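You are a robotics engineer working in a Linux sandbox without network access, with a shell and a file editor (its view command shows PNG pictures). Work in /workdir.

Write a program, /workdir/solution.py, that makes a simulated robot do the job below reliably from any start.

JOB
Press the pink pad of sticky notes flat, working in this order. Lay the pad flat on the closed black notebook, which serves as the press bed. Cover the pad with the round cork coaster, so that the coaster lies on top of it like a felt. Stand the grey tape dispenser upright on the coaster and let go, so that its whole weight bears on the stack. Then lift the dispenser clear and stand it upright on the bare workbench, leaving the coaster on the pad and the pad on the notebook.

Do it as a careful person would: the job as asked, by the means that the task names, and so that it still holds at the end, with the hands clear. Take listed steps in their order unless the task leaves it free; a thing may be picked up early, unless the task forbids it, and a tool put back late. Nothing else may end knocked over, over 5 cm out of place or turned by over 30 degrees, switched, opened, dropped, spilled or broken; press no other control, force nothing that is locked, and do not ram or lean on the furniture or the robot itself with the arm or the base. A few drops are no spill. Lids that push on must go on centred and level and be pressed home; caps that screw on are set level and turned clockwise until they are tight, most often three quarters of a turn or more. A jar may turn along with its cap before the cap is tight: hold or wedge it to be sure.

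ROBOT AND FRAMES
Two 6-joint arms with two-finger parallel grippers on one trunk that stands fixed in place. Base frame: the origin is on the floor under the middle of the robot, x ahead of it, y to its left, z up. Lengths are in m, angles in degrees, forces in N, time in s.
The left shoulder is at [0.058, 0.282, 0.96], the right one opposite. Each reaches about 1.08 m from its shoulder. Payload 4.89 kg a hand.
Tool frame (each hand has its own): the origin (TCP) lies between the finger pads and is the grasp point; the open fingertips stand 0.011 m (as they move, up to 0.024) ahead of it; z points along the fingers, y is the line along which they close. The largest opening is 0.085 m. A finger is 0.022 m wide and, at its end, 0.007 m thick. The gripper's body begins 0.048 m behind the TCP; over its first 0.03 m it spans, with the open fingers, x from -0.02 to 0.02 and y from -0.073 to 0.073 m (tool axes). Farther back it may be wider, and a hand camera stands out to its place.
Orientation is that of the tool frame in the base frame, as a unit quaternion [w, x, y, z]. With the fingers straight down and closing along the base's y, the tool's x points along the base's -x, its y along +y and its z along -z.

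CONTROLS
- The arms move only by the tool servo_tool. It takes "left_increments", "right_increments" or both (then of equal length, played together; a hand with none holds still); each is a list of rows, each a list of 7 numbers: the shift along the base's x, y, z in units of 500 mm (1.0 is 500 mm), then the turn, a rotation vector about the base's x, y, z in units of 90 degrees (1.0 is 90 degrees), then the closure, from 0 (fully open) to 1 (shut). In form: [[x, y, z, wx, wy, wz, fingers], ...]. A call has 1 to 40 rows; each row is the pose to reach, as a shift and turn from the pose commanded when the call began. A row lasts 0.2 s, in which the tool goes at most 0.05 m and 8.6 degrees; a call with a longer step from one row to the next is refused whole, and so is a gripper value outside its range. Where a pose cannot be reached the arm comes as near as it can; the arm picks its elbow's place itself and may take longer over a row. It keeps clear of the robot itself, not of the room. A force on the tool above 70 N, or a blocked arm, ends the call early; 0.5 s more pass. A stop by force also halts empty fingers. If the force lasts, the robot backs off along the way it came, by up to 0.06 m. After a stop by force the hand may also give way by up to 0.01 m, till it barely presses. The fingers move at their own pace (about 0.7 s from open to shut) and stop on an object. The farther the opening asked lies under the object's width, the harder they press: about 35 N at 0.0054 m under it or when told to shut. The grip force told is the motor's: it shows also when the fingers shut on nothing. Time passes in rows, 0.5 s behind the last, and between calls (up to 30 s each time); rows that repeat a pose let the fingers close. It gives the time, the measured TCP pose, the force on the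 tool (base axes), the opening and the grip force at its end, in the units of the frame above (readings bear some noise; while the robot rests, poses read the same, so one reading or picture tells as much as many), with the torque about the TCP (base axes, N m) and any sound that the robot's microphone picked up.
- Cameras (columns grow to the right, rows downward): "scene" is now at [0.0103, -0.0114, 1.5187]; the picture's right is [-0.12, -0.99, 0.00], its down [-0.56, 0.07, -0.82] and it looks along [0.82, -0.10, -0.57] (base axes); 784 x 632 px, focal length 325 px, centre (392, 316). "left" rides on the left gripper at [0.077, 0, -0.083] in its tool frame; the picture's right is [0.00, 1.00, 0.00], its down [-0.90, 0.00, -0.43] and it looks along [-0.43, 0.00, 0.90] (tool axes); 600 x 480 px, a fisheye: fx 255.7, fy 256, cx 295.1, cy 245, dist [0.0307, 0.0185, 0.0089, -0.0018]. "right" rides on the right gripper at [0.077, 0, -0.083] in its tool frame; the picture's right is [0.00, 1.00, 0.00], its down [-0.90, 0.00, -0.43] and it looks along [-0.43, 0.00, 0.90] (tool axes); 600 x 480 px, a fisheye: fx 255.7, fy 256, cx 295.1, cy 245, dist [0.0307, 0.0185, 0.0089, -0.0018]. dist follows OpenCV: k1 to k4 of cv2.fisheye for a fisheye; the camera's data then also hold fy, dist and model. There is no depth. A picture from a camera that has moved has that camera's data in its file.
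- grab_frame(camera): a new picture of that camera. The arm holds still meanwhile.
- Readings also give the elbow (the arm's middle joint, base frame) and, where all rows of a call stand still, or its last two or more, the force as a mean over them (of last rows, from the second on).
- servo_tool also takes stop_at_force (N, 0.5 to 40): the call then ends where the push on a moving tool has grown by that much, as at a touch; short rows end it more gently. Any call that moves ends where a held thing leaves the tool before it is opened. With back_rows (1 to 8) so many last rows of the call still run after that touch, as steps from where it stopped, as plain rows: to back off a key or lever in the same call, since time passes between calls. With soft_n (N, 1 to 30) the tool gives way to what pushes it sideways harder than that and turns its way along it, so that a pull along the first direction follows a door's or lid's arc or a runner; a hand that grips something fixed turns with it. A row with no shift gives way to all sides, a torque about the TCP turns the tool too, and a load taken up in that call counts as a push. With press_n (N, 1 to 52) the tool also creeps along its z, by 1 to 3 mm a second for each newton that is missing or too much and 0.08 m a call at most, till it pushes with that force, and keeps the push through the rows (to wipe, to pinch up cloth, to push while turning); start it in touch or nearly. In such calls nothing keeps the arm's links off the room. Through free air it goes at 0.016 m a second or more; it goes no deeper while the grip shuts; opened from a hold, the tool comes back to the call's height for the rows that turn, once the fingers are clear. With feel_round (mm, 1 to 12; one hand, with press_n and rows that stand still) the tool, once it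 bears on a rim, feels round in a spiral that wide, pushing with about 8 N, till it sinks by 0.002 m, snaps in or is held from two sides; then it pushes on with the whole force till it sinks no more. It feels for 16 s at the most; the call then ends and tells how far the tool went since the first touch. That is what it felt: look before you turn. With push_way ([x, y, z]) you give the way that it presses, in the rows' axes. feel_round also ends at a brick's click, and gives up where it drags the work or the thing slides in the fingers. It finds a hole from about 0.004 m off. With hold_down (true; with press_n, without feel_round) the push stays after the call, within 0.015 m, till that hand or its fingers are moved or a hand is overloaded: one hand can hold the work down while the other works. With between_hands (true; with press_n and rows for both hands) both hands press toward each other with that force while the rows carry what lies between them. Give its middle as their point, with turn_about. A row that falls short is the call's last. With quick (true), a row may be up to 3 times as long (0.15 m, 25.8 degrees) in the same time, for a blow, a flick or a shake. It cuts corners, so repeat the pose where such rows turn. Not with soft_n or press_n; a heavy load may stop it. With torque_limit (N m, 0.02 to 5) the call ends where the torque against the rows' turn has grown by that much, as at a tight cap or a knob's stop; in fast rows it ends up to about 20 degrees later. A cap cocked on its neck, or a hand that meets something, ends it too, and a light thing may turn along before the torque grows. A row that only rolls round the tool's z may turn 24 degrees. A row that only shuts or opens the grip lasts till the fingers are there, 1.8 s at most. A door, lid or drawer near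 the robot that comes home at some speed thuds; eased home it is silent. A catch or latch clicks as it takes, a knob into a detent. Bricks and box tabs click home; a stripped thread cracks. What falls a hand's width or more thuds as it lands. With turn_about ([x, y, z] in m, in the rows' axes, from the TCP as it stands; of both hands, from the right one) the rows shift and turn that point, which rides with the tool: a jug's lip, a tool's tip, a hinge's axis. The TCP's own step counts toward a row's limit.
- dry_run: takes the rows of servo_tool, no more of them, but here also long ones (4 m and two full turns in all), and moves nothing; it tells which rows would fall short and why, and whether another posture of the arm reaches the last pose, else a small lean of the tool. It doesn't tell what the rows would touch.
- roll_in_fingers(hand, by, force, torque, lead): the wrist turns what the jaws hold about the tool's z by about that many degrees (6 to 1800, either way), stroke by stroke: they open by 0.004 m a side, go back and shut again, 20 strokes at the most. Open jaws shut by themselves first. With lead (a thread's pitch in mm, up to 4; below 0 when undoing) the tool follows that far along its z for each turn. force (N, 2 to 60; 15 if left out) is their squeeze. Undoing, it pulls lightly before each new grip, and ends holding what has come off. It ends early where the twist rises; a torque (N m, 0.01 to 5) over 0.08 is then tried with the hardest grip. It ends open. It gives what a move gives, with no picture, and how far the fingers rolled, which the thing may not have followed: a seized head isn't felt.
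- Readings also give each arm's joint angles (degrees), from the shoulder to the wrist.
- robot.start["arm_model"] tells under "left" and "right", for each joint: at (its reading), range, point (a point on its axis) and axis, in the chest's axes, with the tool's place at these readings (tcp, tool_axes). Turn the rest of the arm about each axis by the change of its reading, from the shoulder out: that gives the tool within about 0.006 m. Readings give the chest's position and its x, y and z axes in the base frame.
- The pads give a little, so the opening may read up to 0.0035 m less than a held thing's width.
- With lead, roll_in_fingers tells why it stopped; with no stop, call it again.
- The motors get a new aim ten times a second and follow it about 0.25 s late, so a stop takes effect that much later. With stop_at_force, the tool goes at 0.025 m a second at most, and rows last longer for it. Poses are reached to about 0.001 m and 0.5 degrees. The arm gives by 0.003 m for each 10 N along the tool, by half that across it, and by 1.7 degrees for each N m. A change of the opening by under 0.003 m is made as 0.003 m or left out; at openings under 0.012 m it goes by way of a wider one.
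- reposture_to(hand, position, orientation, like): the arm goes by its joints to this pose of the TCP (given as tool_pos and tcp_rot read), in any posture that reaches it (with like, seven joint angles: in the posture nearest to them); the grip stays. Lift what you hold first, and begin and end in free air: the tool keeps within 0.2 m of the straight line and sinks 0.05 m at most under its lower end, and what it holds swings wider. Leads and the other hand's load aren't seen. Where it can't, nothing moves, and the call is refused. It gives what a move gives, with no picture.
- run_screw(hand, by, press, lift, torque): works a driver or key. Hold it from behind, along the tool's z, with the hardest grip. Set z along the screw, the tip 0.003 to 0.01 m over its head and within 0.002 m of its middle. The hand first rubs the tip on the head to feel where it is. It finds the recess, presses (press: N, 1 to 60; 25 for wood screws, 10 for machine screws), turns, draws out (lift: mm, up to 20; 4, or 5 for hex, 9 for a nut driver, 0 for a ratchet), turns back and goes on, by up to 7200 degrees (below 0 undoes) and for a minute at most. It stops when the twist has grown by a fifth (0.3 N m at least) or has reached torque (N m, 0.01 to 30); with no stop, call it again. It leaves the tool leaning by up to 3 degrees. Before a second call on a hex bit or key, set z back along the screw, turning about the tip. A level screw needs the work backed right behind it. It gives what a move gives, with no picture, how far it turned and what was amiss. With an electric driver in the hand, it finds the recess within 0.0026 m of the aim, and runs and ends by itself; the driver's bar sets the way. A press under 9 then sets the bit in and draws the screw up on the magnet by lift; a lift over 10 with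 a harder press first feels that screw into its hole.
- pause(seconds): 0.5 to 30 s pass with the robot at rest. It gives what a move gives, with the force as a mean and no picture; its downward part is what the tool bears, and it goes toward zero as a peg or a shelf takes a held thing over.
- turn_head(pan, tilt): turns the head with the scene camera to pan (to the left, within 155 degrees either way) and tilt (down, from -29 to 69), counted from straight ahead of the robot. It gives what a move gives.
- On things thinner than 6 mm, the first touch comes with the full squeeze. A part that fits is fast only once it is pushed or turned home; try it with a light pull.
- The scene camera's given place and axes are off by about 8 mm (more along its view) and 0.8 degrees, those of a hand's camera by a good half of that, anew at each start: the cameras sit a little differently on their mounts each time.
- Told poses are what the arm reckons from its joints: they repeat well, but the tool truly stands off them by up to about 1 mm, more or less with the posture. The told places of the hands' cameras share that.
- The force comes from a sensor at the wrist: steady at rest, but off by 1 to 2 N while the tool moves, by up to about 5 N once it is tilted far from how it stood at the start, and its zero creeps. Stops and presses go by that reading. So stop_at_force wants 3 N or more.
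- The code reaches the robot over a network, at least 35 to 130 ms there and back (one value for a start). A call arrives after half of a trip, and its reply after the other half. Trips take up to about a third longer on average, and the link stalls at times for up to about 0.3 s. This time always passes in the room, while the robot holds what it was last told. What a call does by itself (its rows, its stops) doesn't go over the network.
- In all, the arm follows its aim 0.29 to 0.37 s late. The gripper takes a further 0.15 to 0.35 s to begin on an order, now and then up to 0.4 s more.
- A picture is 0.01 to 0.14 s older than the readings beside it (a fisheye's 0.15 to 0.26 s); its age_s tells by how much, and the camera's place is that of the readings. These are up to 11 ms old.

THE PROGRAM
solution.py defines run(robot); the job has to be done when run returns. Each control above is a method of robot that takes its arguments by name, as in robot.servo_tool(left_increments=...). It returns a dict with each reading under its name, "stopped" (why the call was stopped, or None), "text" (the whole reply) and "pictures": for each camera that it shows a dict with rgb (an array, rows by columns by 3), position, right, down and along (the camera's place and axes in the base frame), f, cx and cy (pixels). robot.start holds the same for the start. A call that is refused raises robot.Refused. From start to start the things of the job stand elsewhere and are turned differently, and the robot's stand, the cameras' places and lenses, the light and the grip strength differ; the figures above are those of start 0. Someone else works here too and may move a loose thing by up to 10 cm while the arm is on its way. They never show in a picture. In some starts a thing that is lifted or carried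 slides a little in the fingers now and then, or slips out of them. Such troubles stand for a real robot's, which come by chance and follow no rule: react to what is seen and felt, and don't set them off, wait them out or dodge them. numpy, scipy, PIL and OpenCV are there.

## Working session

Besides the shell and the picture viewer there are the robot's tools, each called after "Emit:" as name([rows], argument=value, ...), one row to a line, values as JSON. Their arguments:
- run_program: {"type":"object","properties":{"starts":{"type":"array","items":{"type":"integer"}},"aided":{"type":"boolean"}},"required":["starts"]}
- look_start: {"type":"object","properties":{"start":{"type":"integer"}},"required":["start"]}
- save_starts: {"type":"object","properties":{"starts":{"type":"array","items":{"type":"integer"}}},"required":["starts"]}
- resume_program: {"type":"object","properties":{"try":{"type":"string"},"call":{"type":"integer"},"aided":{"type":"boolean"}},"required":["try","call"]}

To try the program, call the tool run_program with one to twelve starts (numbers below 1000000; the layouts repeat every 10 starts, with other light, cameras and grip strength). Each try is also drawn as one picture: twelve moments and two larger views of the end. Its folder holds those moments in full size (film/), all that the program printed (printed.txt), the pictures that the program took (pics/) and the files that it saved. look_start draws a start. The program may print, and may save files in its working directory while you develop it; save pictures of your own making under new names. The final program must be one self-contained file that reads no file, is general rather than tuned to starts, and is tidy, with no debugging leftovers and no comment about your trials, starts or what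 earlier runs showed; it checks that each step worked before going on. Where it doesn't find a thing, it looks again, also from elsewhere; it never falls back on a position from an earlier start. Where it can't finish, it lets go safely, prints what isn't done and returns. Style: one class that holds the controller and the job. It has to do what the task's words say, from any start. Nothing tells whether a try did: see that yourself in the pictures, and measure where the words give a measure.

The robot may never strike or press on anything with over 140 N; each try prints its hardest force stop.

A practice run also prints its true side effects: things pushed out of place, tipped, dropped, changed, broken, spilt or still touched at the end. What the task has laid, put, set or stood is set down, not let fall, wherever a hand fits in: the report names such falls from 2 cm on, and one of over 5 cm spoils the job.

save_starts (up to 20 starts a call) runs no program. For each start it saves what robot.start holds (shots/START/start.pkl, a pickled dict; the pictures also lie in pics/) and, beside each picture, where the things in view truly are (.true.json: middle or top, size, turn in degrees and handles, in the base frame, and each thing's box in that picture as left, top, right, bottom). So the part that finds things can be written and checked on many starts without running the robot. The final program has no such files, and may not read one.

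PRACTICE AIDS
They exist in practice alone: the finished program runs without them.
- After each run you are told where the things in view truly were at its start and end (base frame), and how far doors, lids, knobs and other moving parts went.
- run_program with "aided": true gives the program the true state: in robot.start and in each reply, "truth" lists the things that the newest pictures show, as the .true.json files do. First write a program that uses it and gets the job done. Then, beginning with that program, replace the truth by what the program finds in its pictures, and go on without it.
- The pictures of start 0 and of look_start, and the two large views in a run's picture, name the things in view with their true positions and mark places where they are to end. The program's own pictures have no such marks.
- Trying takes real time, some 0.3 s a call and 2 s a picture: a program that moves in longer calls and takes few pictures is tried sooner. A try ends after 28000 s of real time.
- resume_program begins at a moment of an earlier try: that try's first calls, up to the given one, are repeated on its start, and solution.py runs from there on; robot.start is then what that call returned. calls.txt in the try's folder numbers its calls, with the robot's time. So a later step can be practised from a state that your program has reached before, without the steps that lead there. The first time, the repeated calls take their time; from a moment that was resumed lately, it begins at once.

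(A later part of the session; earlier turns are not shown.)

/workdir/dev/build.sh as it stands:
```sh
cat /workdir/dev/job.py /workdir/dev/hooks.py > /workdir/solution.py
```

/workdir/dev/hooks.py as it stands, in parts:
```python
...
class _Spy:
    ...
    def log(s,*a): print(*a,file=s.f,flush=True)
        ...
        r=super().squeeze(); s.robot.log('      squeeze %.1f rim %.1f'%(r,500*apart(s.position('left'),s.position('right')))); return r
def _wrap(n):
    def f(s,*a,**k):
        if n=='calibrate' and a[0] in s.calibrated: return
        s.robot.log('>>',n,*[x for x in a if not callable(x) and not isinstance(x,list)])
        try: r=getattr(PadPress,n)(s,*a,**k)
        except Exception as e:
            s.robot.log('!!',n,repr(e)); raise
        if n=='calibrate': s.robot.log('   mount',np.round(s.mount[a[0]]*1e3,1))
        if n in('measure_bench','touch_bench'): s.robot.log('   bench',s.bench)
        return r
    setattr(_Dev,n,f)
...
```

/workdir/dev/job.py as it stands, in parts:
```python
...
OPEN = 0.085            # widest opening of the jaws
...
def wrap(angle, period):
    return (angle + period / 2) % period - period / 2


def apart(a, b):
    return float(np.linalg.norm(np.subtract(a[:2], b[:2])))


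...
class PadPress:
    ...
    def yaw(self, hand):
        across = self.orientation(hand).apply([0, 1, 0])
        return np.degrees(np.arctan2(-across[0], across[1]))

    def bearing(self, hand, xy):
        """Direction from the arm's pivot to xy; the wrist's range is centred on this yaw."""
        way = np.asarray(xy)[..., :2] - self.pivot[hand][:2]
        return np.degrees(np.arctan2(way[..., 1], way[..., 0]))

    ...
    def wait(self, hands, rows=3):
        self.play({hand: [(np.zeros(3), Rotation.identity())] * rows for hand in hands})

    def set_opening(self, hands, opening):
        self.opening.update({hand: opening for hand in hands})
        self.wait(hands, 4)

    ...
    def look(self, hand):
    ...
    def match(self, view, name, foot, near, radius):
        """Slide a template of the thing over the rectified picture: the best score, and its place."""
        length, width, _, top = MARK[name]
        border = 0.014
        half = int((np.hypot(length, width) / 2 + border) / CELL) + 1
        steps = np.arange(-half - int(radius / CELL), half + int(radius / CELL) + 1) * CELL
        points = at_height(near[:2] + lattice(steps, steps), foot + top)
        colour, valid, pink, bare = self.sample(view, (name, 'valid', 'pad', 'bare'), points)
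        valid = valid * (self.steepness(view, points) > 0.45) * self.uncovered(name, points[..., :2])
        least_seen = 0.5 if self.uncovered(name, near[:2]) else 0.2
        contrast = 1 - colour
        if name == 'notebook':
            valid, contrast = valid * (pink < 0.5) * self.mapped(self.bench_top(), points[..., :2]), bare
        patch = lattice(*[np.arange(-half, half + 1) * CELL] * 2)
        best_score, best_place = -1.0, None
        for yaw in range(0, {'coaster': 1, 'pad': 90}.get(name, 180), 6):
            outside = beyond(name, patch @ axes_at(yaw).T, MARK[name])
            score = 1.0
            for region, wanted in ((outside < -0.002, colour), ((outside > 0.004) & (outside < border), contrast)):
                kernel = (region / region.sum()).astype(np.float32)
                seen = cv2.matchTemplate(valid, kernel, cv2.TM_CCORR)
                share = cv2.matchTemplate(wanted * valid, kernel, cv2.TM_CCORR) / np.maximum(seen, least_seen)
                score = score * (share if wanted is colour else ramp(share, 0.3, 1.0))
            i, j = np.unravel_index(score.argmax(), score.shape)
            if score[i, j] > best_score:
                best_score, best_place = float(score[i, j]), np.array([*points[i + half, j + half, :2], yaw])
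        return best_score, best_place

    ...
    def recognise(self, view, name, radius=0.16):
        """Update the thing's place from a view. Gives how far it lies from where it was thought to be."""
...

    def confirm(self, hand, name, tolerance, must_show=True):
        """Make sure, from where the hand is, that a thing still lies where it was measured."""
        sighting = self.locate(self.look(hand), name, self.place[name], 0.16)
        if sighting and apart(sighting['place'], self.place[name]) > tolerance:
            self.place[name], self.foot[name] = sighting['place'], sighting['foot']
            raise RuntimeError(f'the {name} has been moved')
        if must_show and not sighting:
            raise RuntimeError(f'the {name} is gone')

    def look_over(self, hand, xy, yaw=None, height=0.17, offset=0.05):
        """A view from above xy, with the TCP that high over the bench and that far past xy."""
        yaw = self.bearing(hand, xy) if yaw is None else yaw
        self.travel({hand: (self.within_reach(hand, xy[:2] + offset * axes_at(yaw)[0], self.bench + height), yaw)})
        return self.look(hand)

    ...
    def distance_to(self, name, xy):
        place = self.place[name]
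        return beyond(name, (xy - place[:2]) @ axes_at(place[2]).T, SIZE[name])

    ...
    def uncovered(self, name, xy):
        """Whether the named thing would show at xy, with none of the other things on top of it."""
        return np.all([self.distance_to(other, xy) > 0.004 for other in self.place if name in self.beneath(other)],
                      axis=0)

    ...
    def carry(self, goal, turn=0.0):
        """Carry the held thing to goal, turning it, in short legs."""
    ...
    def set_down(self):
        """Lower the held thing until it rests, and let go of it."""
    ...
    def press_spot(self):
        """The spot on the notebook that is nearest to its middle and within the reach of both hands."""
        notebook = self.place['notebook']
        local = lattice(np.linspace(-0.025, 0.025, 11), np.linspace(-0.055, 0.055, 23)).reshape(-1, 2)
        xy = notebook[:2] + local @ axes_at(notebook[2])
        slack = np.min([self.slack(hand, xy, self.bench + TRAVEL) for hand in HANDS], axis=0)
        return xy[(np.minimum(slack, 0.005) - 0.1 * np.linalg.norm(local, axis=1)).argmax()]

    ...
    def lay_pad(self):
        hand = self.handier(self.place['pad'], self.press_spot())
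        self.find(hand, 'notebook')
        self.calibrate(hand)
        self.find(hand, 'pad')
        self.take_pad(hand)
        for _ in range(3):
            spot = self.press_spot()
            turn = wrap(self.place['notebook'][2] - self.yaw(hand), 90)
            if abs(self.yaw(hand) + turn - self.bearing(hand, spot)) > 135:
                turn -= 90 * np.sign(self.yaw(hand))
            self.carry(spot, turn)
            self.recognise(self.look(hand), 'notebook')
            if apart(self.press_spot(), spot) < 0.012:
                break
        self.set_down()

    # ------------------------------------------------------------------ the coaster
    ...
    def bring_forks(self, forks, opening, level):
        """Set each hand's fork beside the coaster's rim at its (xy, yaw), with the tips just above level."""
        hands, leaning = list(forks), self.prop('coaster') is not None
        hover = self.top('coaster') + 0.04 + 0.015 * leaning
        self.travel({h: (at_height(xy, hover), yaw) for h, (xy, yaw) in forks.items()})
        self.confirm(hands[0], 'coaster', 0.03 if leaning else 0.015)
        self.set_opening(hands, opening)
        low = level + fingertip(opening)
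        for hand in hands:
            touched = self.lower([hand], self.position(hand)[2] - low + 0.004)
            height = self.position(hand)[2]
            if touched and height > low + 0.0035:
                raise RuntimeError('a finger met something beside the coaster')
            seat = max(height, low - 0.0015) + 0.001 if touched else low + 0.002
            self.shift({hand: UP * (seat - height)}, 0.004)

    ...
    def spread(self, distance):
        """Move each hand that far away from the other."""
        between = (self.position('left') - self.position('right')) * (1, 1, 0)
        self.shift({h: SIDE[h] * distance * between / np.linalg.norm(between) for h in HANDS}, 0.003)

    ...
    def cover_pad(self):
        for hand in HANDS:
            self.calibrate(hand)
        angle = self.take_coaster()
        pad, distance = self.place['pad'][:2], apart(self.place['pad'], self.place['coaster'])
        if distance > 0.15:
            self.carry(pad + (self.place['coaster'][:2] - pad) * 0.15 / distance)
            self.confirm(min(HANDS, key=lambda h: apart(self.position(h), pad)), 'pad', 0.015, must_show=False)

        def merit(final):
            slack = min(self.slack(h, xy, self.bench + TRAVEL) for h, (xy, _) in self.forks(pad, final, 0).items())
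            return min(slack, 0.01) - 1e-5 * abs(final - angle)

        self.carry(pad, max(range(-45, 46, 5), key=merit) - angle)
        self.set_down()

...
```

Emit:
run_program(starts=[3,5,6,7], aided=true)

```text
start 3: the program ran to its end; ended at 389 s after 232 calls; force stops 0; side effects: none; picture: runs/016_start3/film.png
truly, at the start (base frame, m): sticky notes middle [0.753, -0.415, 0.765], turned 21.0 degrees; notebook middle [0.735, -0.201, 0.766], turned -108.0 degrees; coaster middle [0.801, 0.299, 0.763], turned -36.0 degrees; tape dispenser middle [0.66, 0.327, 0.796], turned -70.0 degrees; plywood workbench top [0.97, -0.1, 0.76], turned 180.0 degrees; remote dim key middle [0.932, -0.188, 0.771], slid to -0.0 (shut 0.0, open 0.002); rechargeable battery middle [0.957, -0.297, 0.771], turned -12.0 degrees; rechargeable battery middle [0.956, -0.251, 0.771], turned -176.0 degrees; rechargeable battery middle [0.963, -0.268, 0.771], turned -177.0 degrees; battery tray middle [0.96, -0.29, 0.767], turned 180.0 degrees; rechargeable battery middle [0.964, -0.326, 0.771], turned -167.0 degrees; remote colour key middle [0.945, -0.157, 0.771], slid to -0.0 (shut 0.0, open 0.002); light strip remote middle [0.94, -0.155, 0.765], turned 180.0 degrees; remote power key middle [0.957, -0.127, 0.771], slid to -0.0 (shut 0.0, open 0.002); spare drive middle [0.959, -0.443, 0.763], turned 22.0 degrees; teal memory stick middle [0.914, -0.06, 0.764], turned -108.0 degrees
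truly, at the end (base frame, m): sticky notes middle [0.709, -0.18, 0.778], turned -18.0 degrees; notebook middle [0.735, -0.201, 0.766], turned -108.0 degrees; coaster middle [0.71, -0.182, 0.786], turned -29.0 degrees; tape dispenser middle [0.691, 0.327, 0.796], turned -69.0 degrees; plywood workbench top [0.97, -0.1, 0.76], turned 180.0 degrees; remote dim key middle [0.932, -0.188, 0.771], slid to -0.0 (shut 0.0, open 0.002); remote colour key middle [0.945, -0.157, 0.771], slid to -0.0 (shut 0.0, open 0.002); light strip remote middle [0.94, -0.155, 0.765], turned 180.0 degrees; remote power key middle [0.957, -0.127, 0.771], slid to -0.0 (shut 0.0, open 0.002); rechargeable battery middle [0.956, -0.251, 0.771], turned -176.0 degrees; teal memory stick middle [0.914, -0.06, 0.764], turned -108.0 degrees; rechargeable battery middle [0.963, -0.268, 0.771], turned -177.0 degrees; rechargeable battery middle [0.957, -0.297, 0.771], turned -12.0 degrees; battery tray middle [0.96, -0.29, 0.767], turned 180.0 degrees; orange memory stick middle [0.922, -0.023, 0.764], turned -76.0 degrees; rechargeable battery middle [0.964, -0.326, 0.771], turned -167.0 degrees
truly, parts that move: remote dim key slides from 0 (shut) to 2 (open) mm: -0 at the start, -0 to -0 on the way, -0 at the end; remote colour key slides from 0 (shut) to 2 (open) mm: -0 at the start, -0 to -0 on the way, -0 at the end; remote power key slides from 0 (shut) to 2 (open) mm: -0 at the start, -0 to -0 on the way, -0 at the end; copier power key slides from 0 (shut) to 2 (open) mm: -0 at the start, -0 to -0 on the way, -0 at the end; copier copy key slides from 0 (shut) to 2 (open) mm: -0 at the start, -0 to -0 on the way, -0 at the end; copier erase key slides from 0 (shut) to 2 (open) mm: -0 at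 the start, -0 to -0 on the way, -0 at the end
While trying to lay the pad on the notebook: the pad has been moved.
The pad has been pressed.

start 5: the program ran to its end; ended at 351 s after 225 calls; force stops 0; side effects: none; picture: runs/016_start5/film.png
truly, at the start (base frame, m): sticky notes middle [0.803, -0.496, 0.765], turned -100.0 degrees; notebook middle [0.743, -0.146, 0.766], turned 50.0 degrees; coaster middle [0.81, 0.151, 0.763], turned -12.0 degrees; tape dispenser middle [0.704, 0.419, 0.796], turned -2.0 degrees; plywood workbench top [0.97, -0.15, 0.76], turned 180.0 degrees; microfibre cloth middle [1.043, 0.345, 0.763], its own corners [[1.149, 0.48, 0.763], [0.911, 0.451, 0.763], [0.936, 0.21, 0.764], [1.179, 0.238, 0.764]], 100% lying open
truly, at the end (base frame, m): sticky notes middle [0.743, -0.138, 0.778], turned -134.0 degrees; notebook middle [0.743, -0.146, 0.766], turned 50.0 degrees; coaster middle [0.744, -0.138, 0.786], turned -6.0 degrees; tape dispenser middle [0.719, 0.34, 0.796], turned -5.0 degrees; plywood workbench top [0.97, -0.15, 0.76], turned 180.0 degrees; teal memory stick middle [0.914, -0.11, 0.764], turned -108.0 degrees; orange memory stick middle [0.922, -0.073, 0.764], turned -76.0 degrees; remote power key middle [0.957, -0.177, 0.771], slid to -0.0 (shut 0.0, open 0.002); remote colour key middle [0.945, -0.207, 0.771], slid to -0.0 (shut 0.0, open 0.002); light strip remote middle [0.94, -0.205, 0.765], turned 180.0 degrees; remote dim key middle [0.932, -0.238, 0.771], slid to -0.0 (shut 0.0, open 0.002); mobile phone middle [0.965, 0.037, 0.764], turned -156.0 degrees; rechargeable battery middle [0.956, -0.301, 0.771], turned -176.0 degrees; rechargeable battery middle [0.963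, -0.318, 0.771], turned -177.0 degrees; rechargeable battery middle [0.957, -0.347, 0.771], turned -12.0 degrees; battery tray middle [0.96, -0.34, 0.767], turned 180.0 degrees
truly, parts that move: remote dim key slides from 0 (shut) to 2 (open) mm: -0 at the start, -0 to -0 on the way, -0 at the end; remote colour key slides from 0 (shut) to 2 (open) mm: -0 at the start, -0 to -0 on the way, -0 at the end; remote power key slides from 0 (shut) to 2 (open) mm: -0 at the start, -0 to -0 on the way, -0 at the end; copier power key slides from 0 (shut) to 2 (open) mm: -0 at the start, -0 to -0 on the way, -0 at the end; copier copy key slides from 0 (shut) to 2 (open) mm: -0 at the start, -0 to -0 on the way, -0 at the end; copier erase key slides from 0 (shut) to 2 (open) mm: -0 at the start, -0 to -0 on the way, -0 at the end; spray bottle trigger turns from 0 (shut) to 20 (open) degrees: -0 at the start, -0 to -0 on the way, -0 at the end
While trying to stand the dispenser on the coaster: the dispenser has been moved.
The pad has been pressed.

start 6: the program ran to its end; ended at 325 s after 196 calls; force stops 0; side effects: none; picture: runs/016_start6/film.png
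truly, at the start (base frame, m): sticky notes middle [0.766, -0.462, 0.765], turned -121.0 degrees; notebook middle [0.743, 0.004, 0.766], turned 96.0 degrees; coaster middle [0.777, 0.157, 0.763], turned 88.0 degrees; tape dispenser middle [0.719, 0.332, 0.796], turned 99.0 degrees; plywood workbench top [1.02, -0.1, 0.76], turned 180.0 degrees
truly, at the end (base frame, m): sticky notes middle [0.746, 0.009, 0.778], turned -85.0 degrees; notebook middle [0.743, 0.004, 0.766], turned 96.0 degrees; coaster middle [0.748, 0.008, 0.786], turned 82.0 degrees; tape dispenser middle [0.73, 0.333, 0.796], turned 99.0 degrees; plywood workbench top [1.02, -0.1, 0.76], turned 180.0 degrees; teal memory stick middle [0.964, -0.06, 0.764], turned -108.0 degrees; orange memory stick middle [0.972, -0.023, 0.764], turned -76.0 degrees; remote power key middle [1.007, -0.127, 0.771], slid to -0.0 (shut 0.0, open 0.002); light strip remote middle [0.99, -0.155, 0.765], turned 180.0 degrees; remote colour key middle [0.995, -0.157, 0.771], slid to -0.0 (shut 0.0, open 0.002); remote dim key middle [0.982, -0.188, 0.771], slid to -0.0 (shut 0.0, open 0.002); mobile phone middle [1.015, 0.087, 0.764], turned -156.0 degrees; rechargeable battery middle [1.006, -0.252, 0.771], turned -176.0 degrees; rechargeable battery middle [1.013, -0.269, 0.771], turned -177.0 degrees; battery tray middle [1.01, -0.29, 0.767], turned 180.0 degrees; rechargeable battery middle [1.007, -0.297, 0.771], turned -12.0 degrees
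truly, parts that move: copier power key slides from 0 (shut) to 2 (open) mm: -0 at the start, -0 to -0 on the way, -0 at the end; remote dim key slides from 0 (shut) to 2 (open) mm: -0 at the start, -0 to -0 on the way, -0 at the end; remote colour key slides from 0 (shut) to 2 (open) mm: -0 at the start, -0 to -0 on the way, -0 at the end; remote power key slides from 0 (shut) to 2 (open) mm: -0 at the start, -0 to -0 on the way, -0 at the end; copier copy key slides from 0 (shut) to 2 (open) mm: -0 at the start, -0 to -0 on the way, -0 at the end; copier erase key slides from 0 (shut) to 2 (open) mm: -0 at the start, -0 to -0 on the way, -0 at the end
The pad has been pressed.

start 7: the program ran to its end; ended at 341 s after 211 calls; force stops 0; side effects: none; picture: runs/016_start7/film.png
truly, at the start (base frame, m): sticky notes middle [0.677, -0.329, 0.765], turned -88.0 degrees; notebook middle [0.739, -0.073, 0.766], turned 82.0 degrees; coaster middle [0.698, 0.109, 0.763], turned -129.0 degrees; tape dispenser middle [0.827, 0.157, 0.796], turned 96.0 degrees; plywood workbench top [0.97, -0.1, 0.76], turned -180.0 degrees; rechargeable battery middle [0.958, -0.297, 0.771], turned -12.0 degrees; rechargeable battery middle [0.964, -0.326, 0.771], turned -167.0 degrees; spare drive middle [0.96, -0.442, 0.763], turned 22.0 degrees; battery tray middle [0.96, -0.29, 0.767], turned -180.0 degrees; rechargeable battery middle [0.956, -0.251, 0.771], turned -176.0 degrees; rechargeable battery middle [0.963, -0.268, 0.771], turned -177.0 degrees; remote dim key middle [0.932, -0.187, 0.771], slid to -0.0 (shut 0.0, open 0.002); microfibre cloth middle [1.043, 0.395, 0.763], its own corners [[1.149, 0.53, 0.763], [0.911, 0.501, 0.763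], [0.936, 0.261, 0.764], [1.179, 0.288, 0.764]], 100% lying open; games drive middle [0.949, -0.557, 0.763], turned 4.0 degrees; mobile phone middle [0.965, 0.087, 0.764], turned -156.0 degrees; remote colour key middle [0.945, -0.157, 0.771], slid to -0.0 (shut 0.0, open 0.002)
truly, at the end (base frame, m): sticky notes middle [0.739, -0.074, 0.778], turned -98.0 degrees; notebook middle [0.739, -0.073, 0.766], turned 82.0 degrees; coaster middle [0.741, -0.073, 0.786], turned -130.0 degrees; tape dispenser middle [0.829, 0.157, 0.796], turned 95.0 degrees; plywood workbench top [0.97, -0.1, 0.76], turned -180.0 degrees; teal memory stick middle [0.914, -0.06, 0.764], turned -108.0 degrees; orange memory stick middle [0.922, -0.022, 0.764], turned -76.0 degrees; remote power key middle [0.957, -0.126, 0.771], slid to -0.0 (shut 0.0, open 0.002); remote colour key middle [0.945, -0.157, 0.771], slid to -0.0 (shut 0.0, open 0.002); light strip remote middle [0.94, -0.155, 0.765], turned -180.0 degrees; remote dim key middle [0.932, -0.187, 0.771], slid to -0.0 (shut 0.0, open 0.002); mobile phone middle [0.965, 0.087, 0.764], turned -156.0 degrees; rechargeable battery middle [0.956, -0.251, 0.771], turned -176.0 degrees; rechargeable battery middle [0.963, -0.268, 0.771], turned -177.0 degrees; wireless charging pad middle [1.072, -0.1, 0.764], turned -180.0 degrees; battery tray middle [0.96, -0.29, 0.767], turned -180.0 degrees
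truly, parts that move: remote dim key slides from 0 (shut) to 2 (open) mm: -0 at the start, -0 to -0 on the way, -0 at the end; remote colour key slides from 0 (shut) to 2 (open) mm: -0 at the start, -0 to -0 on the way, -0 at the end; remote power key slides from 0 (shut) to 2 (open) mm: -0 at the start, -0 to -0 on the way, -0 at the end
While trying to lay the pad on the notebook: the pad slipped on the way.
The pad has been pressed.
```

```bash
cd /workdir && sed -n '/>> grasp right pad/,/>> cover_pad/p' runs/016_start7/log.txt | cut -c1-260 | head -40; echo; sed -n '/>> clasp/,/>> weigh/p' runs/016_start3/log.txt | grep -E 'squeeze|TRUTH|see|MISS|>>' | cut -c1-200 | paste -sd' ' | sed 's/  */ /g'; for s in 3 5 6 7; do grep -h 'slide' runs/016_start$s/log.txt | paste -sd' ' | sed 's/  */ /g; s/slide//g'; grep -h 'MISS\|!!' runs/016_start$s/log.txt| paste -sd' '; done
```

```text
>> grasp right pad 1.3870711178879578 0 0.0166189300593787 0.073 0.0
 26 42s servo r4 [0.6774, -0.3283, 0.909] F[0.0, -0.3, 0.4] w0.0853 g0.1  
 27 44s servo r7 [0.6781, -0.3285, 0.799] F[0.2, 0.0, 0.7] w0.0853 g0.1  
 28 pic right
      see pad [ 0.677 -0.328  1.124] foot 0.759 score 1.00 n 52 err -0.2 0.6 -0.9
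 29 45s servo r3 [0.6771, -0.3282, 0.7994] F[0.2, 0.2, 0.5] w0.0853 g0.1  
 30 47s servo r6 [0.6771, -0.3283, 0.7764] F[0.2, -0.1, 0.3] w0.0853 g0.0  
 31 49s servo r4 [0.6771, -0.3283, 0.7769] F[-0.2, 0.0, 1.0] w0.076 g20.2 T[-0.05, -0.06, 0.01] 
>> carry [ 0.73802564 -0.07123718] -8.447606977209091
 32 50s servo r4 [0.6769, -0.3282, 0.7948] F[-0.5, 0.0, -0.5] w0.076 g20.1 T[0.0, -0.08, 0.0] 
      TRUTH sticky notes [0.677, -0.329, 0.783] -89.0 tilt 0
 33 52s servo r6 [0.6887, -0.277, 0.794] F[0.2, -0.4, -0.1] w0.076 g20.7 T[0.06, 0.0, 0.0] 
      TRUTH sticky notes [0.689, -0.277, 0.782] -90.0 tilt 0
 34 54s servo r6 [0.7016, -0.2257, 0.795] F[-0.5, -0.1, -0.3] w0.076 g20.1 T[0.0, -0.09, 0.0] 
      TRUTH sticky notes [0.701, -0.226, 0.783] -92.0 tilt 0
 35 55s servo r3 [0.7017, -0.2255, 0.8081] F[0.3, -0.1, -0.3] w0.076 g20.0 T[0.0, 0.04, 0.01] 
      TRUTH sticky notes [0.702, -0.226, 0.797] -92.0 tilt 0
 36 57s servo r6 [0.7136, -0.1738, 0.8076] F[-0.1, -0.8, 0.2] w0.076 g20.3 T[0.09, -0.03, 0.0] 
      TRUTH sticky notes [0.714, -0.174, 0.796] -93.0 tilt 0
 37 59s servo r6 [0.7259, -0.1224, 0.8085] F[0.0, 0.1, 0.7] w0.0732 g0.2  stopped in row 6 (right hand): the held thing left the tool; the commanded pose is now the measured one
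      TRUTH sticky notes [0.726, -0.123, 0.778] -95.0 tilt 0
!! carry RuntimeError('the pad slipped on the way')
!! lay_pad RuntimeError('the pad slipped on the way')
>> recover
 38 61s servo r4 [0.7259, -0.1225, 0.8085] F[0.2, 0.2, 1.1] w0.0853 g0.0  
 39 63s servo r5 [0.7255, -0.1224, 0.9094] F[0.1, -0.1, -0.4] w0.0853 g0.2  
>> check_things
 40 66s servo r14 [0.4999, -0.4997, 0.979] F[-0.5, -0.1, -0.4] w0.0853 g0.1  
 41 70s servo l16 [0.8833, 0.1319, 0.9493] F[-0.4, -0.2, 0.1] w0.0853 g0.0  
 42 pic left
      see dispenser [ 0.826  0.153 94.716] foot 0.759 score 1.00 n 72 err -0.5 -3.7 -1.3
 43 74s servo l16 [0.4993, 0.4994, 0.9791] F[0.6, 0.4, 0.1] w0.0853 g0.0  
 44 79s servo r20 [0.7355, 0.1422, 0.9492] F[0.3, -0.3, 0.8] w0.0853 g0.0  
 45 pic right
      see coaster [0.698 0.11  0.   ] foot 0.759 score 0.91 n 72 err 0.1 0.8 0.0
 46 81s servo r9 [0.7804, -0.0989, 0.9493] F[0.2, -0.4, 0.0] w0.0853 g0.1  
 47 pic right
      see pad [ 0.727 -0.122 84.133] foot 0.772 score 1.00 n 72 err 0.6 0.9 -0.9
 48 83s servo r4 [0.7916, -0.0435, 0.9495] F[0.4, -0.2, 0.5] w0.0853 g0.1  
 49 pic right

>> clasp_coaster -20 see coaster [ 0.768 0.19 -0.005] foot 0.759 score 0.68 n 33 err -0.8 -2.1 0.0 squeeze -0.5 rim 56.3 squeeze 2.1 rim 56.1 squeeze 4.1 rim 55.8 TRUTH coaster [0.772, 0.191, 0.763] -30.0 tilt 0 squeeze 3.3 rim 56.0 squeeze 5.9 rim 56.7 squeeze -0.5 rim 57.1 squeeze 2.0 rim 56.9 squeeze 4.2 rim 56.7 squeeze 6.2 rim 56.6 >> carry [ 0.73552241 -0.03224623] TRUTH coaster [0.773, 0.191, 0.781] -29.0 tilt 0 squeeze 6.9 rim 56.5 TRUTH coaster [0.763, 0.135, 0.781] -29.0 tilt 0 squeeze 6.4 rim 56.5 TRUTH coaster [0.754, 0.079, 0.78] -29.0 tilt 0 squeeze 6.5 rim 56.7 TRUTH coaster [0.744, 0.023, 0.78] -29.0 tilt 0 squeeze 6.5 rim 56.6 TRUTH coaster [0.735, -0.033, 0.78] -29.0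 tilt 0 squeeze 6.5 rim 56.6 see pad [ 0.71 -0.179 72.067] foot 0.772 score 1.00 n 60 err 0.7 0.9 0.1 >> carry [ 0.71104276 -0.18023524] 0 TRUTH coaster [0.735, -0.033, 0.803] -29.0 tilt 0 squeeze 7.4 rim 56.6 TRUTH coaster [0.727, -0.082, 0.803] -29.0 tilt 1 squeeze 7.5 rim 56.5 TRUTH coaster [0.719, -0.132, 0.803] -29.0 tilt 1 TRUTH coaster [0.719, -0.132, 0.803] -29.0 tilt 0 squeeze 6.6 rim 56.7 TRUTH coaster [0.711, -0.181, 0.804] -29.0 tilt 0 squeeze 7.0 rim 56.5 >> set_down TRUTH coaster [0.711, -0.181, 0.786] -29.0 tilt 0 >> check_things see dispenser [ 0.661 0.332 111.324] foot 0.759 score 0.98 n 72 err 0.5 4.8 1.3 see coaster [ 0.711 -0.182 18.27 ] foot 0.782 score 0.97 n 72 err 1.4 0.4 0.0 MISS pad 0.02 [ 0.691 -0.164 0. ] see notebook [ 0.734 -0.199 72.693] foot 0.759 score 0.89 n 54 err -0.8 2.2 0.7 >> weigh_down
  0.3 true 0.2  0.0 true 0.1  0.0 true -0.2  0.2 true 0.4  0.5 true -0.3  0.3 true 0.3  0.7 true 0.1  0.6 true -0.1  0.5 true 0.2  0.5 true 0.0  0.7 true 0.3  0.4 true -0.5  0.2 true -0.2  0.1 true -0.6  0.0 true -0.2  0.0 true -0.3  0.0 true -1.0  0.0 true -0.6
!! grasp RuntimeError('the pad has been moved') !! lay_pad RuntimeError('the pad has been moved')       MISS pad 0.02 [ 0.691 -0.164  0.   ]       MISS pad 0.02 [ 0.691 -0.164  0.   ]
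  0.5 true -1.1  0.7 true -1.8  0.4 true -1.5  0.3 true -0.8  0.5 true -1.2  0.7 true -0.8  1.3 true -1.1  1.1 true -1.3  1.1 true -1.4  1.2 true -1.3  1.0 true -1.5  1.4 true -1.2  0.9 true -1.3  1.0 true -1.3  1.0 true -1.1  0.5 true -0.8  0.4 true -1.1  0.5 true -0.9
      MISS pad 0.00 [ 0.772 -0.138 66.   ] !! grasp RuntimeError('the dispenser has been moved') !! weigh_down RuntimeError('the dispenser has been moved')       MISS pad 0.00 [ 0.764 -0.13   0.   ]       MISS pad 0.00 [ 0.864 -0.118  0.   ]
  0.0 true -1.9  0.0 true -1.8  1.9 true -1.4  0.0 true -1.2  0.0 true -1.8  0.0 true -2.0  0.0 true -1.6  0.0 true -1.3  0.2 true -1.7  1.4 true -0.9  0.0 true -1.9  0.0 true -1.9
      MISS notebook 0.90 [ 0.65  0.   90.  ]       MISS pad 0.02 [0.731 0.03  0.   ]       MISS pad 0.02 [0.739 0.034 0.   ]
  1.6 true -0.6  1.0 true -0.3  0.8 true -0.7  1.8 true 0.1  1.4 true -0.2  6.6 true 4.1  6.6 true 4.3  6.5 true 4.4  7.4 true 3.4  6.6 true 3.8
!! carry RuntimeError('the pad slipped on the way') !! lay_pad RuntimeError('the pad slipped on the way')       MISS pad 0.00 [ 0.735 -0.101 36.   ]       MISS pad 0.00 [ 0.771 -0.077 42.   ]
```

```bash
cd /workdir && grep -B2 'MISS notebook' runs/016_start6/log.txt | cut -c1-150; n=$(grep -B1 'MISS notebook' runs/016_start6/log.txt | head -1 | awk '{print $1}'); for s in 3 5 7; do grep -B1 -m1 '>> set_down' runs/016_start$s/log.txt | head -1; grep -B2 -m1 '>> set_down' runs/016_start$s/log.txt | head -1; done; python3 dev/t7.py "[('016_start6',$n,'notebook')]"; sed -n '/>> clasp/,/>> carry/p' runs/016_start3/log.txt | tail -22 | head -16 | cut -c1-200
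```

```text
      TRUTH sticky notes [0.745, 0.008, 0.796] -85.0 tilt 0
 42 pic right
      MISS notebook 0.90 [ 0.65  0.   90.  ]
      see notebook [ 0.737 -0.198 71.434] foot 0.759 score 0.85 n 25 err 1.7 3.0 -0.6
 56 pic right
      see notebook [ 0.744 -0.148 48.407] foot 0.759 score 0.92 n 34 err 1.2 -1.7 -1.6
 41 pic right
      see notebook [ 7.400e-01 -7.600e-02  8.166e+01] foot 0.759 score 0.92 n 27 err 0.7 -3.1 -0.3
 62 pic right
016_start6 42 (0.8641003966331482, array([6.50403786e-01, 2.94255736e-05, 9.00000000e+01])) None
106 190s servo l3 [0.7909, 0.244, 0.7838] F[1.5, 3.7, 0.0] w0.0459 g0.0 r3 [0.7526, 0.1391, 0.7824] F[-1.8, -4.5, 0.2] w0.0465 g0.0  
      squeeze 4.1 rim 55.8
107 192s servo l4 [0.7908, 0.2443, 0.7836] F[1.7, 3.0, -0.3] w0.0432 g0.3 r4 [0.7528, 0.1389, 0.7825] F[-2.5, -3.4, 0.7] w0.0423 g0.9  
      TRUTH coaster [0.772, 0.191, 0.763] -30.0 tilt 0
108 194s servo l3 [0.7908, 0.2443, 0.7836] F[1.6, 2.9, -0.2] w0.0432 g0.3 r3 [0.7528, 0.1389, 0.7825] F[-2.4, -3.4, 0.7] w0.0423 g0.7  
      squeeze 3.3 rim 56.0
109 196s servo l4 [0.7917, 0.2446, 0.7842] F[2.3, 5.3, 1.0] w0.0393 g0.0 r4 [0.7527, 0.1381, 0.7834] F[-2.6, -5.9, 2.4] w0.0369 g1.3  
110 197s servo l3 [0.7917, 0.2446, 0.7841] F[2.6, 5.7, 1.0] w0.0393 g0.5 r3 [0.7527, 0.1381, 0.7834] F[-2.6, -5.7, 2.2] w0.0369 g1.4  
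      squeeze 5.9 rim 56.7
111 199s servo l4 [0.7916, 0.2449, 0.7839] F[0.3, -0.5, 0.1] w0.036 g0.1 r4 [0.7523, 0.1376, 0.7836] F[-0.2, -0.8, 0.9] w0.036 g0.1  stopped in row 3 (right hand): the held thing left the tool; the co
112 201s servo l3 [0.7916, 0.2451, 0.7839] F[0.4, -0.3, 0.4] w0.036 g0.1 r3 [0.7525, 0.1377, 0.7838] F[0.5, 0.0, -0.8] w0.036 g0.0  
      squeeze -0.5 rim 57.1
113 202s servo l1 [0.7918, 0.2448, 0.7839] F[1.3, 2.2, 0.1] w0.036 g0.0 r1 [0.7525, 0.138, 0.7837] F[-0.2, -2.3, -0.6] w0.036 g0.3  
114 203s servo l3 [0.7918, 0.2448, 0.7839] F[1.1, 2.1, 0.2] w0.036 g0.1 r3 [0.7524, 0.1381, 0.7837] F[-0.3, -2.4, -0.3] w0.036 g0.3  
      squeeze 2.0 rim 56.9
115 204s servo l1 [0.7922, 0.2445, 0.7841] F[2.1, 4.1, -0.2] w0.036 g0.1 r1 [0.7531, 0.138, 0.7836] F[-0.6, -4.3, 0.1] w0.036 g0.3  
```

View /workdir/dev/a.png

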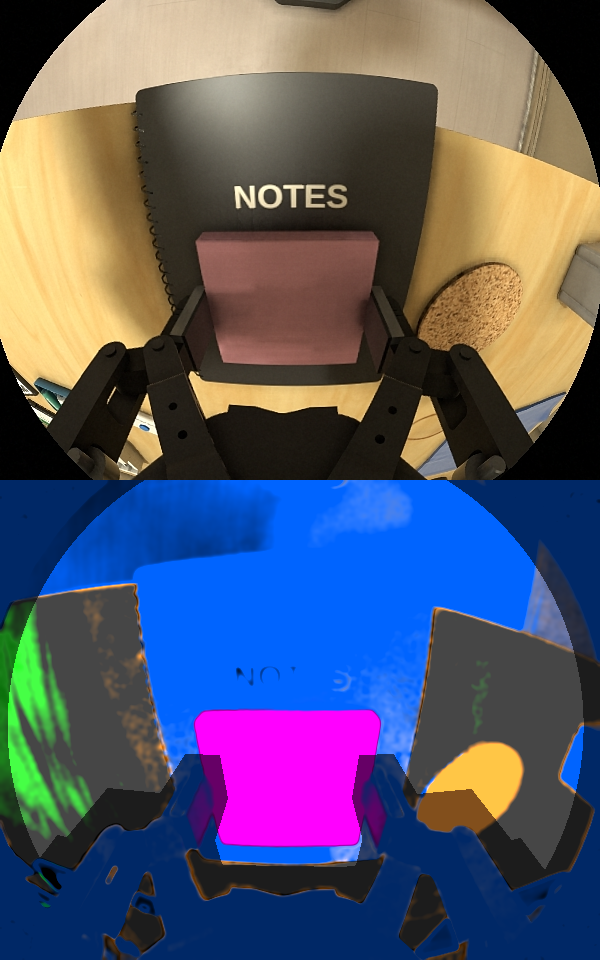

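```bash
cd /workdir && python3 - <<'EOF'
s=open('dev/job.py').read()
def rep(a,b,cnt=1):
    global s
    assert s.count(a)==cnt,(s.count(a),a)
    s=s.replace(a,b)
rep('''        least_seen = 0.5 if self.uncovered(name, near[:2]) else 0.2
''','''        least_seen = 0.5 if self.uncovered(name, near[:2]) else 0.2 if name == 'pad' else 0.4
''')
i=s.index('    def confirm(self'); k=s.index('    def look_over(self')
s=s[:i]+'''    def confirm(self, hand, name, tolerance, must_show=True):
        """Make sure, from where the hand is, that a thing still lies where it was measured."""
        view = self.look(hand)
        here, around = (self.match(view, name, self.foot[name], self.place[name], r)[0] for r in (tolerance, 0.16))
        if around > max(here + 0.2, 0.5) or must_show and here < 0.3:
            raise RuntimeError(f'the {name} has been moved')

'''+s[k:]
rep('''        for _ in range(3):
            spot = self.press_spot()
            turn = wrap(self.place['notebook'][2] - self.yaw(hand), 90)
            if abs(self.yaw(hand) + turn - self.bearing(hand, spot)) > 135:
                turn -= 90 * np.sign(self.yaw(hand))
            self.carry(spot, turn)
            self.recognise(self.look(hand), 'notebook')
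            if apart(self.press_spot(), spot) < 0.012:
                break
        self.set_down()
''','''        spot = self.press_spot()
        turn = wrap(self.place['notebook'][2] - self.yaw(hand), 90)
        if abs(self.yaw(hand) + turn - self.bearing(hand, spot)) > 135:
            turn -= 90 * np.sign(self.yaw(hand))
        self.carry(spot, turn)
        self.confirm(hand, 'notebook', 0.012)
        self.set_down()
''')
rep("self.confirm(hands[0], 'coaster', 0.03 if leaning else 0.015)","self.confirm(hands[0], 'coaster', 0.025 if leaning else 0.008)")
rep("'pad', 0.015, must_show=False)","'pad', 0.008, must_show=False)")
open('dev/job.py','w').write(s)
h=open('dev/hooks.py').read()
h=h.replace("def _wrap(n):","""    def confirm(s,hand,name,tolerance,must_show=True):
        ms=[]; m=s.match
        def f(*a):
            r=m(*a); ms.append(round(r[0],2)); return r
        s.match=f
        try: return super().confirm(hand,name,tolerance,must_show)
        finally: del s.match; s.robot.log('      confirm',name,ms)
    def carry_leg(s,goal,turn):
        name,hands=s.held
        d=_DROPS.get(name)
        if d:
            ref=s.place[{'pad':'notebook','coaster':'pad','dispenser':'coaster'}[name]]
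            f=(lambda p: s.distance_to('notebook',p)) if name=='pad' else (lambda p: apart(p,ref))
            a,b=f(s.place[name][:2]),f(goal)
            if a>d[0]>=b:
                t=(a-d.pop(0))/(a-b); super().carry_leg(s.place[name][:2]+t*(goal-s.place[name][:2]),turn*t)
                s.robot.log('   DROP',name,f(s.place[name][:2]))
                if name=='coaster': s.spread(0.004)
                else: s.set_opening(hands,OPEN)
                s.wait(hands); raise RuntimeError('test drop')
        super().carry_leg(goal,turn)
_DROPS={}
def _wrap(n):""")
open('dev/hooks.py','w').write(h)
open('dev/drops.py','w').write('''
import os,random
random.seed(os.urandom(8))
_DROPS.update(pad=[random.uniform(0.001,0.03)],coaster=[random.uniform(0.04,0.125)],dispenser=[random.uniform(0.03,0.15)])
''')
EOF
cat dev/job.py dev/hooks.py dev/drops.py > solution.py; python3 -c "import solution"
```

```text
(no output)
```

Emit:
run_program(starts=[8,9,0,1], aided=true)

```text
start 8: the program ran to its end; ended at 798 s after 513 calls; force stops 0; side effects: none; picture: runs/017_start8/film.png
truly, at the start (base frame, m): sticky notes middle [0.837, -0.193, 0.765], turned 61.0 degrees; notebook middle [0.758, 0.034, 0.766], turned -84.0 degrees; coaster middle [0.753, 0.209, 0.763], turned 157.0 degrees; tape dispenser middle [0.731, 0.458, 0.796], turned 61.0 degrees; plywood workbench top [0.97, -0.05, 0.76], turned 180.0 degrees
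truly, at the end (base frame, m): sticky notes middle [0.76, 0.023, 0.778], turned 94.0 degrees; notebook middle [0.758, 0.034, 0.766], turned -84.0 degrees; coaster middle [0.76, 0.023, 0.786], turned 164.0 degrees; tape dispenser middle [0.734, 0.458, 0.796], turned 56.0 degrees; plywood workbench top [0.97, -0.05, 0.76], turned 180.0 degrees; teal memory stick middle [0.914, -0.01, 0.764], turned -108.0 degrees; orange memory stick middle [0.922, 0.027, 0.764], turned -76.0 degrees; remote power key middle [0.957, -0.077, 0.771], slid to -0.0 (shut 0.0, open 0.002); remote colour key middle [0.945, -0.107, 0.771], slid to -0.0 (shut 0.0, open 0.002); light strip remote middle [0.94, -0.105, 0.765], turned 180.0 degrees; remote dim key middle [0.932, -0.138, 0.771], slid to -0.0 (shut 0.0, open 0.002); mobile phone middle [0.965, 0.137, 0.764], turned -156.0 degrees; rechargeable battery middle [0.956, -0.201, 0.771], turned -176.0 degrees; rechargeable battery middle [0.963, -0.218, 0.771], turned -177.0 degrees; wireless charging pad middle [1.072, -0.05, 0.764], turned 180.0 degrees; battery tray middle [0.96, -0.24, 0.767], turned 180.0 degrees
truly, parts that move: copier power key slides from 0 (shut) to 2 (open) mm: -0 at the start, -0 to -0 on the way, -0 at the end; copier copy key slides from 0 (shut) to 2 (open) mm: -0 at the start, -0 to -0 on the way, -0 at the end; remote dim key slides from 0 (shut) to 2 (open) mm: -0 at the start, -0 to -0 on the way, -0 at the end; remote colour key slides from 0 (shut) to 2 (open) mm: -0 at the start, -0 to -0 on the way, -0 at the end; remote power key slides from 0 (shut) to 2 (open) mm: -0 at the start, -0 to -0 on the way, -0 at the end
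While trying to lay the pad on the notebook: test drop.
While trying to cover the pad with the coaster: test drop.
While trying to stand the dispenser on the coaster: test drop.
The pad has been pressed.

start 9: the program ran to its end; ended at 466 s after 257 calls; force stops 0; side effects: none; picture: runs/017_start9/film.png
truly, at the start (base frame, m): sticky notes middle [0.827, -0.256, 0.765], turned -165.0 degrees; notebook middle [0.76, -0.09, 0.766], turned 180.0 degrees; coaster middle [0.817, 0.094, 0.763], turned 98.0 degrees; tape dispenser middle [0.745, 0.272, 0.796], turned -64.0 degrees; plywood workbench top [0.97, -0.15, 0.76], turned 180.0 degrees; remote dim key middle [0.932, -0.238, 0.771], slid to -0.0 (shut 0.0, open 0.002); rechargeable battery middle [0.956, -0.301, 0.771], turned -176.0 degrees; rechargeable battery middle [0.957, -0.347, 0.771], turned -12.0 degrees; rechargeable battery middle [0.963, -0.318, 0.771], turned -177.0 degrees; remote colour key middle [0.945, -0.207, 0.771], slid to -0.0 (shut 0.0, open 0.002); light strip remote middle [0.94, -0.205, 0.765], turned 180.0 degrees; battery tray middle [0.96, -0.34, 0.767], turned 180.0 degrees; rechargeable battery middle [0.964, -0.376, 0.771], turned -167.0 degrees; teal memory stick middle [0.914, -0.11, 0.764], turned -108.0 degrees
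truly, at the end (base frame, m): sticky notes middle [0.759, -0.101, 0.778], turned -180.0 degrees; notebook middle [0.76, -0.09, 0.766], turned 180.0 degrees; coaster middle [0.753, 0.132, 0.763], turned 97.0 degrees; tape dispenser middle [0.745, 0.272, 0.796], turned -64.0 degrees; plywood workbench top [0.97, -0.15, 0.76], turned 180.0 degrees; orange memory stick middle [0.922, -0.073, 0.764], turned -76.0 degrees; teal memory stick middle [0.914, -0.11, 0.764], turned -108.0 degrees; remote power key middle [0.957, -0.177, 0.771], slid to -0.0 (shut 0.0, open 0.002); mobile phone middle [0.965, 0.037, 0.764], turned -156.0 degrees; remote colour key middle [0.945, -0.207, 0.771], slid to -0.0 (shut 0.0, open 0.002); light strip remote middle [0.94, -0.205, 0.765], turned 180.0 degrees; remote dim key middle [0.932, -0.238, 0.771], slid to -0.0 (shut 0.0, open 0.002); rechargeable battery middle [0.956, -0.301, 0.771], turned -176.0 degrees; wireless charging pad middle [1.072, -0.15, 0.764], turned 180.0 degrees; sponge middle [1.1, 0.005, 0.776]; rechargeable battery middle [0.963, -0.318, 0.771], turned -177.0 degrees
truly, parts that move: remote dim key slides from 0 (shut) to 2 (open) mm: -0 at the start, -0 to -0 on the way, -0 at the end; remote colour key slides from 0 (shut) to 2 (open) mm: -0 at the start, -0 to -0 on the way, -0 at the end; remote power key slides from 0 (shut) to 2 (open) mm: -0 at the start, -0 to -0 on the way, -0 at the end
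While trying to lay the pad on the notebook: test drop.
While trying to cover the pad with the coaster: the coaster has been moved.
While trying to cover the pad with the coaster: there is no room to take the coaster.
While trying to cover the pad with the coaster: there is no room to take the coaster.
While trying to cover the pad with the coaster: there is no room to take the coaster.
While trying to cover the pad with the coaster: there is no room to take the coaster.
While trying to cover the pad with the coaster: there is no room to take the coaster.
While trying to cover the pad with the coaster: there is no room to take the coaster.
While trying to cover the pad with the coaster: there is no room to take the coaster.
While trying to cover the pad with the coaster: there is no room to take the coaster.
While trying to cover the pad with the coaster: there is no room to take the coaster.
While trying to cover the pad with the coaster: there is no room to take the coaster.
While trying to cover the pad with the coaster: there is no room to take the coaster.
While trying to cover the pad with the coaster: there is no room to take the coaster.
While trying to cover the pad with the coaster: there is no room to take the coaster.
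Not done: cover the pad with the coaster; stand the dispenser on the coaster; stand the dispenser on the bare bench.

start 0: the program ran to its end; ended at 670 s after 422 calls; force stops 0; side effects: none; picture: runs/017_start0/film.png
truly, at the start (base frame, m): sticky notes middle [0.831, -0.413, 0.765], turned 109.0 degrees; notebook middle [0.727, -0.048, 0.766], turned 11.0 degrees; coaster middle [0.679, 0.202, 0.763], turned 73.0 degrees; tape dispenser middle [0.8, 0.433, 0.796], turned -67.0 degrees; plywood workbench top [0.97, -0.1, 0.76], turned 180.0 degrees
truly, at the end (base frame, m): sticky notes middle [0.734, -0.057, 0.778], turned 100.0 degrees; notebook middle [0.727, -0.048, 0.766], turned 11.0 degrees; coaster middle [0.736, -0.055, 0.786], turned 74.0 degrees; tape dispenser middle [0.801, 0.434, 0.796], turned -65.0 degrees; plywood workbench top [0.97, -0.1, 0.76], turned 180.0 degrees; teal memory stick middle [0.914, -0.06, 0.764], turned -108.0 degrees; orange memory stick middle [0.922, -0.023, 0.764], turned -76.0 degrees; remote power key middle [0.957, -0.127, 0.771], slid to -0.0 (shut 0.0, open 0.002); remote colour key middle [0.945, -0.157, 0.771], slid to -0.0 (shut 0.0, open 0.002); light strip remote middle [0.94, -0.155, 0.765], turned 180.0 degrees; mobile phone middle [0.965, 0.087, 0.764], turned -156.0 degrees; remote dim key middle [0.932, -0.188, 0.771], slid to -0.0 (shut 0.0, open 0.002); rechargeable battery middle [0.956, -0.251, 0.771], turned -176.0 degrees; rechargeable battery middle [0.963, -0.268, 0.771], turned -177.0 degrees; wireless charging pad middle [1.072, -0.1, 0.764], turned 180.0 degrees; sponge middle [1.1, 0.055, 0.776]
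truly, parts that move: copier power key slides from 0 (shut) to 2 (open) mm: -0 at the start, -0 to -0 on the way, -0 at the end; copier copy key slides from 0 (shut) to 2 (open) mm: -0 at the start, -0 to -0 on the way, -0 at the end; remote dim key slides from 0 (shut) to 2 (open) mm: -0 at the start, -0 to -0 on the way, -0 at the end; remote colour key slides from 0 (shut) to 2 (open) mm: -0 at the start, -0 to -0 on the way, -0 at the end; remote power key slides from 0 (shut) to 2 (open) mm: -0 at the start, -0 to -0 on the way, -0 at the end
While trying to lay the pad on the notebook: test drop.
While trying to cover the pad with the coaster: test drop.
While trying to cover the pad with the coaster: the coaster does not sit between the fingertips.
While trying to stand the dispenser on the coaster: test drop.
The pad has been pressed.

start 1: the program ran to its end; ended at 711 s after 465 calls; force stops 0; side effects: none; picture: runs/017_start1/film.png
truly, at the start (base frame, m): sticky notes middle [0.681, -0.277, 0.765], turned -175.0 degrees; notebook middle [0.743, 0.062, 0.766], turned -105.0 degrees; coaster middle [0.706, 0.255, 0.763], turned 88.0 degrees; tape dispenser middle [0.71, 0.463, 0.796], turned -39.0 degrees; plywood workbench top [0.97, -0.05, 0.76], turned 180.0 degrees
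truly, at the end (base frame, m): sticky notes middle [0.741, 0.046, 0.778], turned 164.0 degrees; notebook middle [0.743, 0.049, 0.766], turned -105.0 degrees; coaster middle [0.738, 0.043, 0.786], turned 96.0 degrees; tape dispenser middle [0.709, 0.462, 0.796], turned -42.0 degrees; plywood workbench top [0.97, -0.05, 0.76], turned 180.0 degrees; teal memory stick middle [0.914, -0.01, 0.764], turned -108.0 degrees; orange memory stick middle [0.922, 0.027, 0.764], turned -76.0 degrees; remote power key middle [0.957, -0.077, 0.771], slid to -0.0 (shut 0.0, open 0.002); remote colour key middle [0.945, -0.107, 0.771], slid to -0.0 (shut 0.0, open 0.002); light strip remote middle [0.94, -0.105, 0.765], turned 180.0 degrees; remote dim key middle [0.932, -0.138, 0.771], slid to -0.0 (shut 0.0, open 0.002); mobile phone middle [0.965, 0.137, 0.764], turned -156.0 degrees; rechargeable battery middle [0.956, -0.201, 0.771], turned -176.0 degrees; rechargeable battery middle [0.963, -0.218, 0.771], turned -177.0 degrees; wireless charging pad middle [1.072, -0.05, 0.764], turned 180.0 degrees; battery tray middle [0.96, -0.24, 0.767], turned 180.0 degrees
truly, parts that move: copier power key slides from 0 (shut) to 2 (open) mm: -0 at the start, -0 to -0 on the way, -0 at the end; copier copy key slides from 0 (shut) to 2 (open) mm: -0 at the start, -0 to -0 on the way, -0 at the end; remote dim key slides from 0 (shut) to 2 (open) mm: -0 at the start, -0 to -0 on the way, -0 at the end; remote colour key slides from 0 (shut) to 2 (open) mm: -0 at the start, -0 to -0 on the way, -0 at the end; remote power key slides from 0 (shut) to 2 (open) mm: -0 at the start, -0 to -0 on the way, -0 at the end
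While trying to lay the pad on the notebook: test drop.
While trying to cover the pad with the coaster: test drop.
While trying to stand the dispenser on the coaster: test drop.
The pad has been pressed.
```

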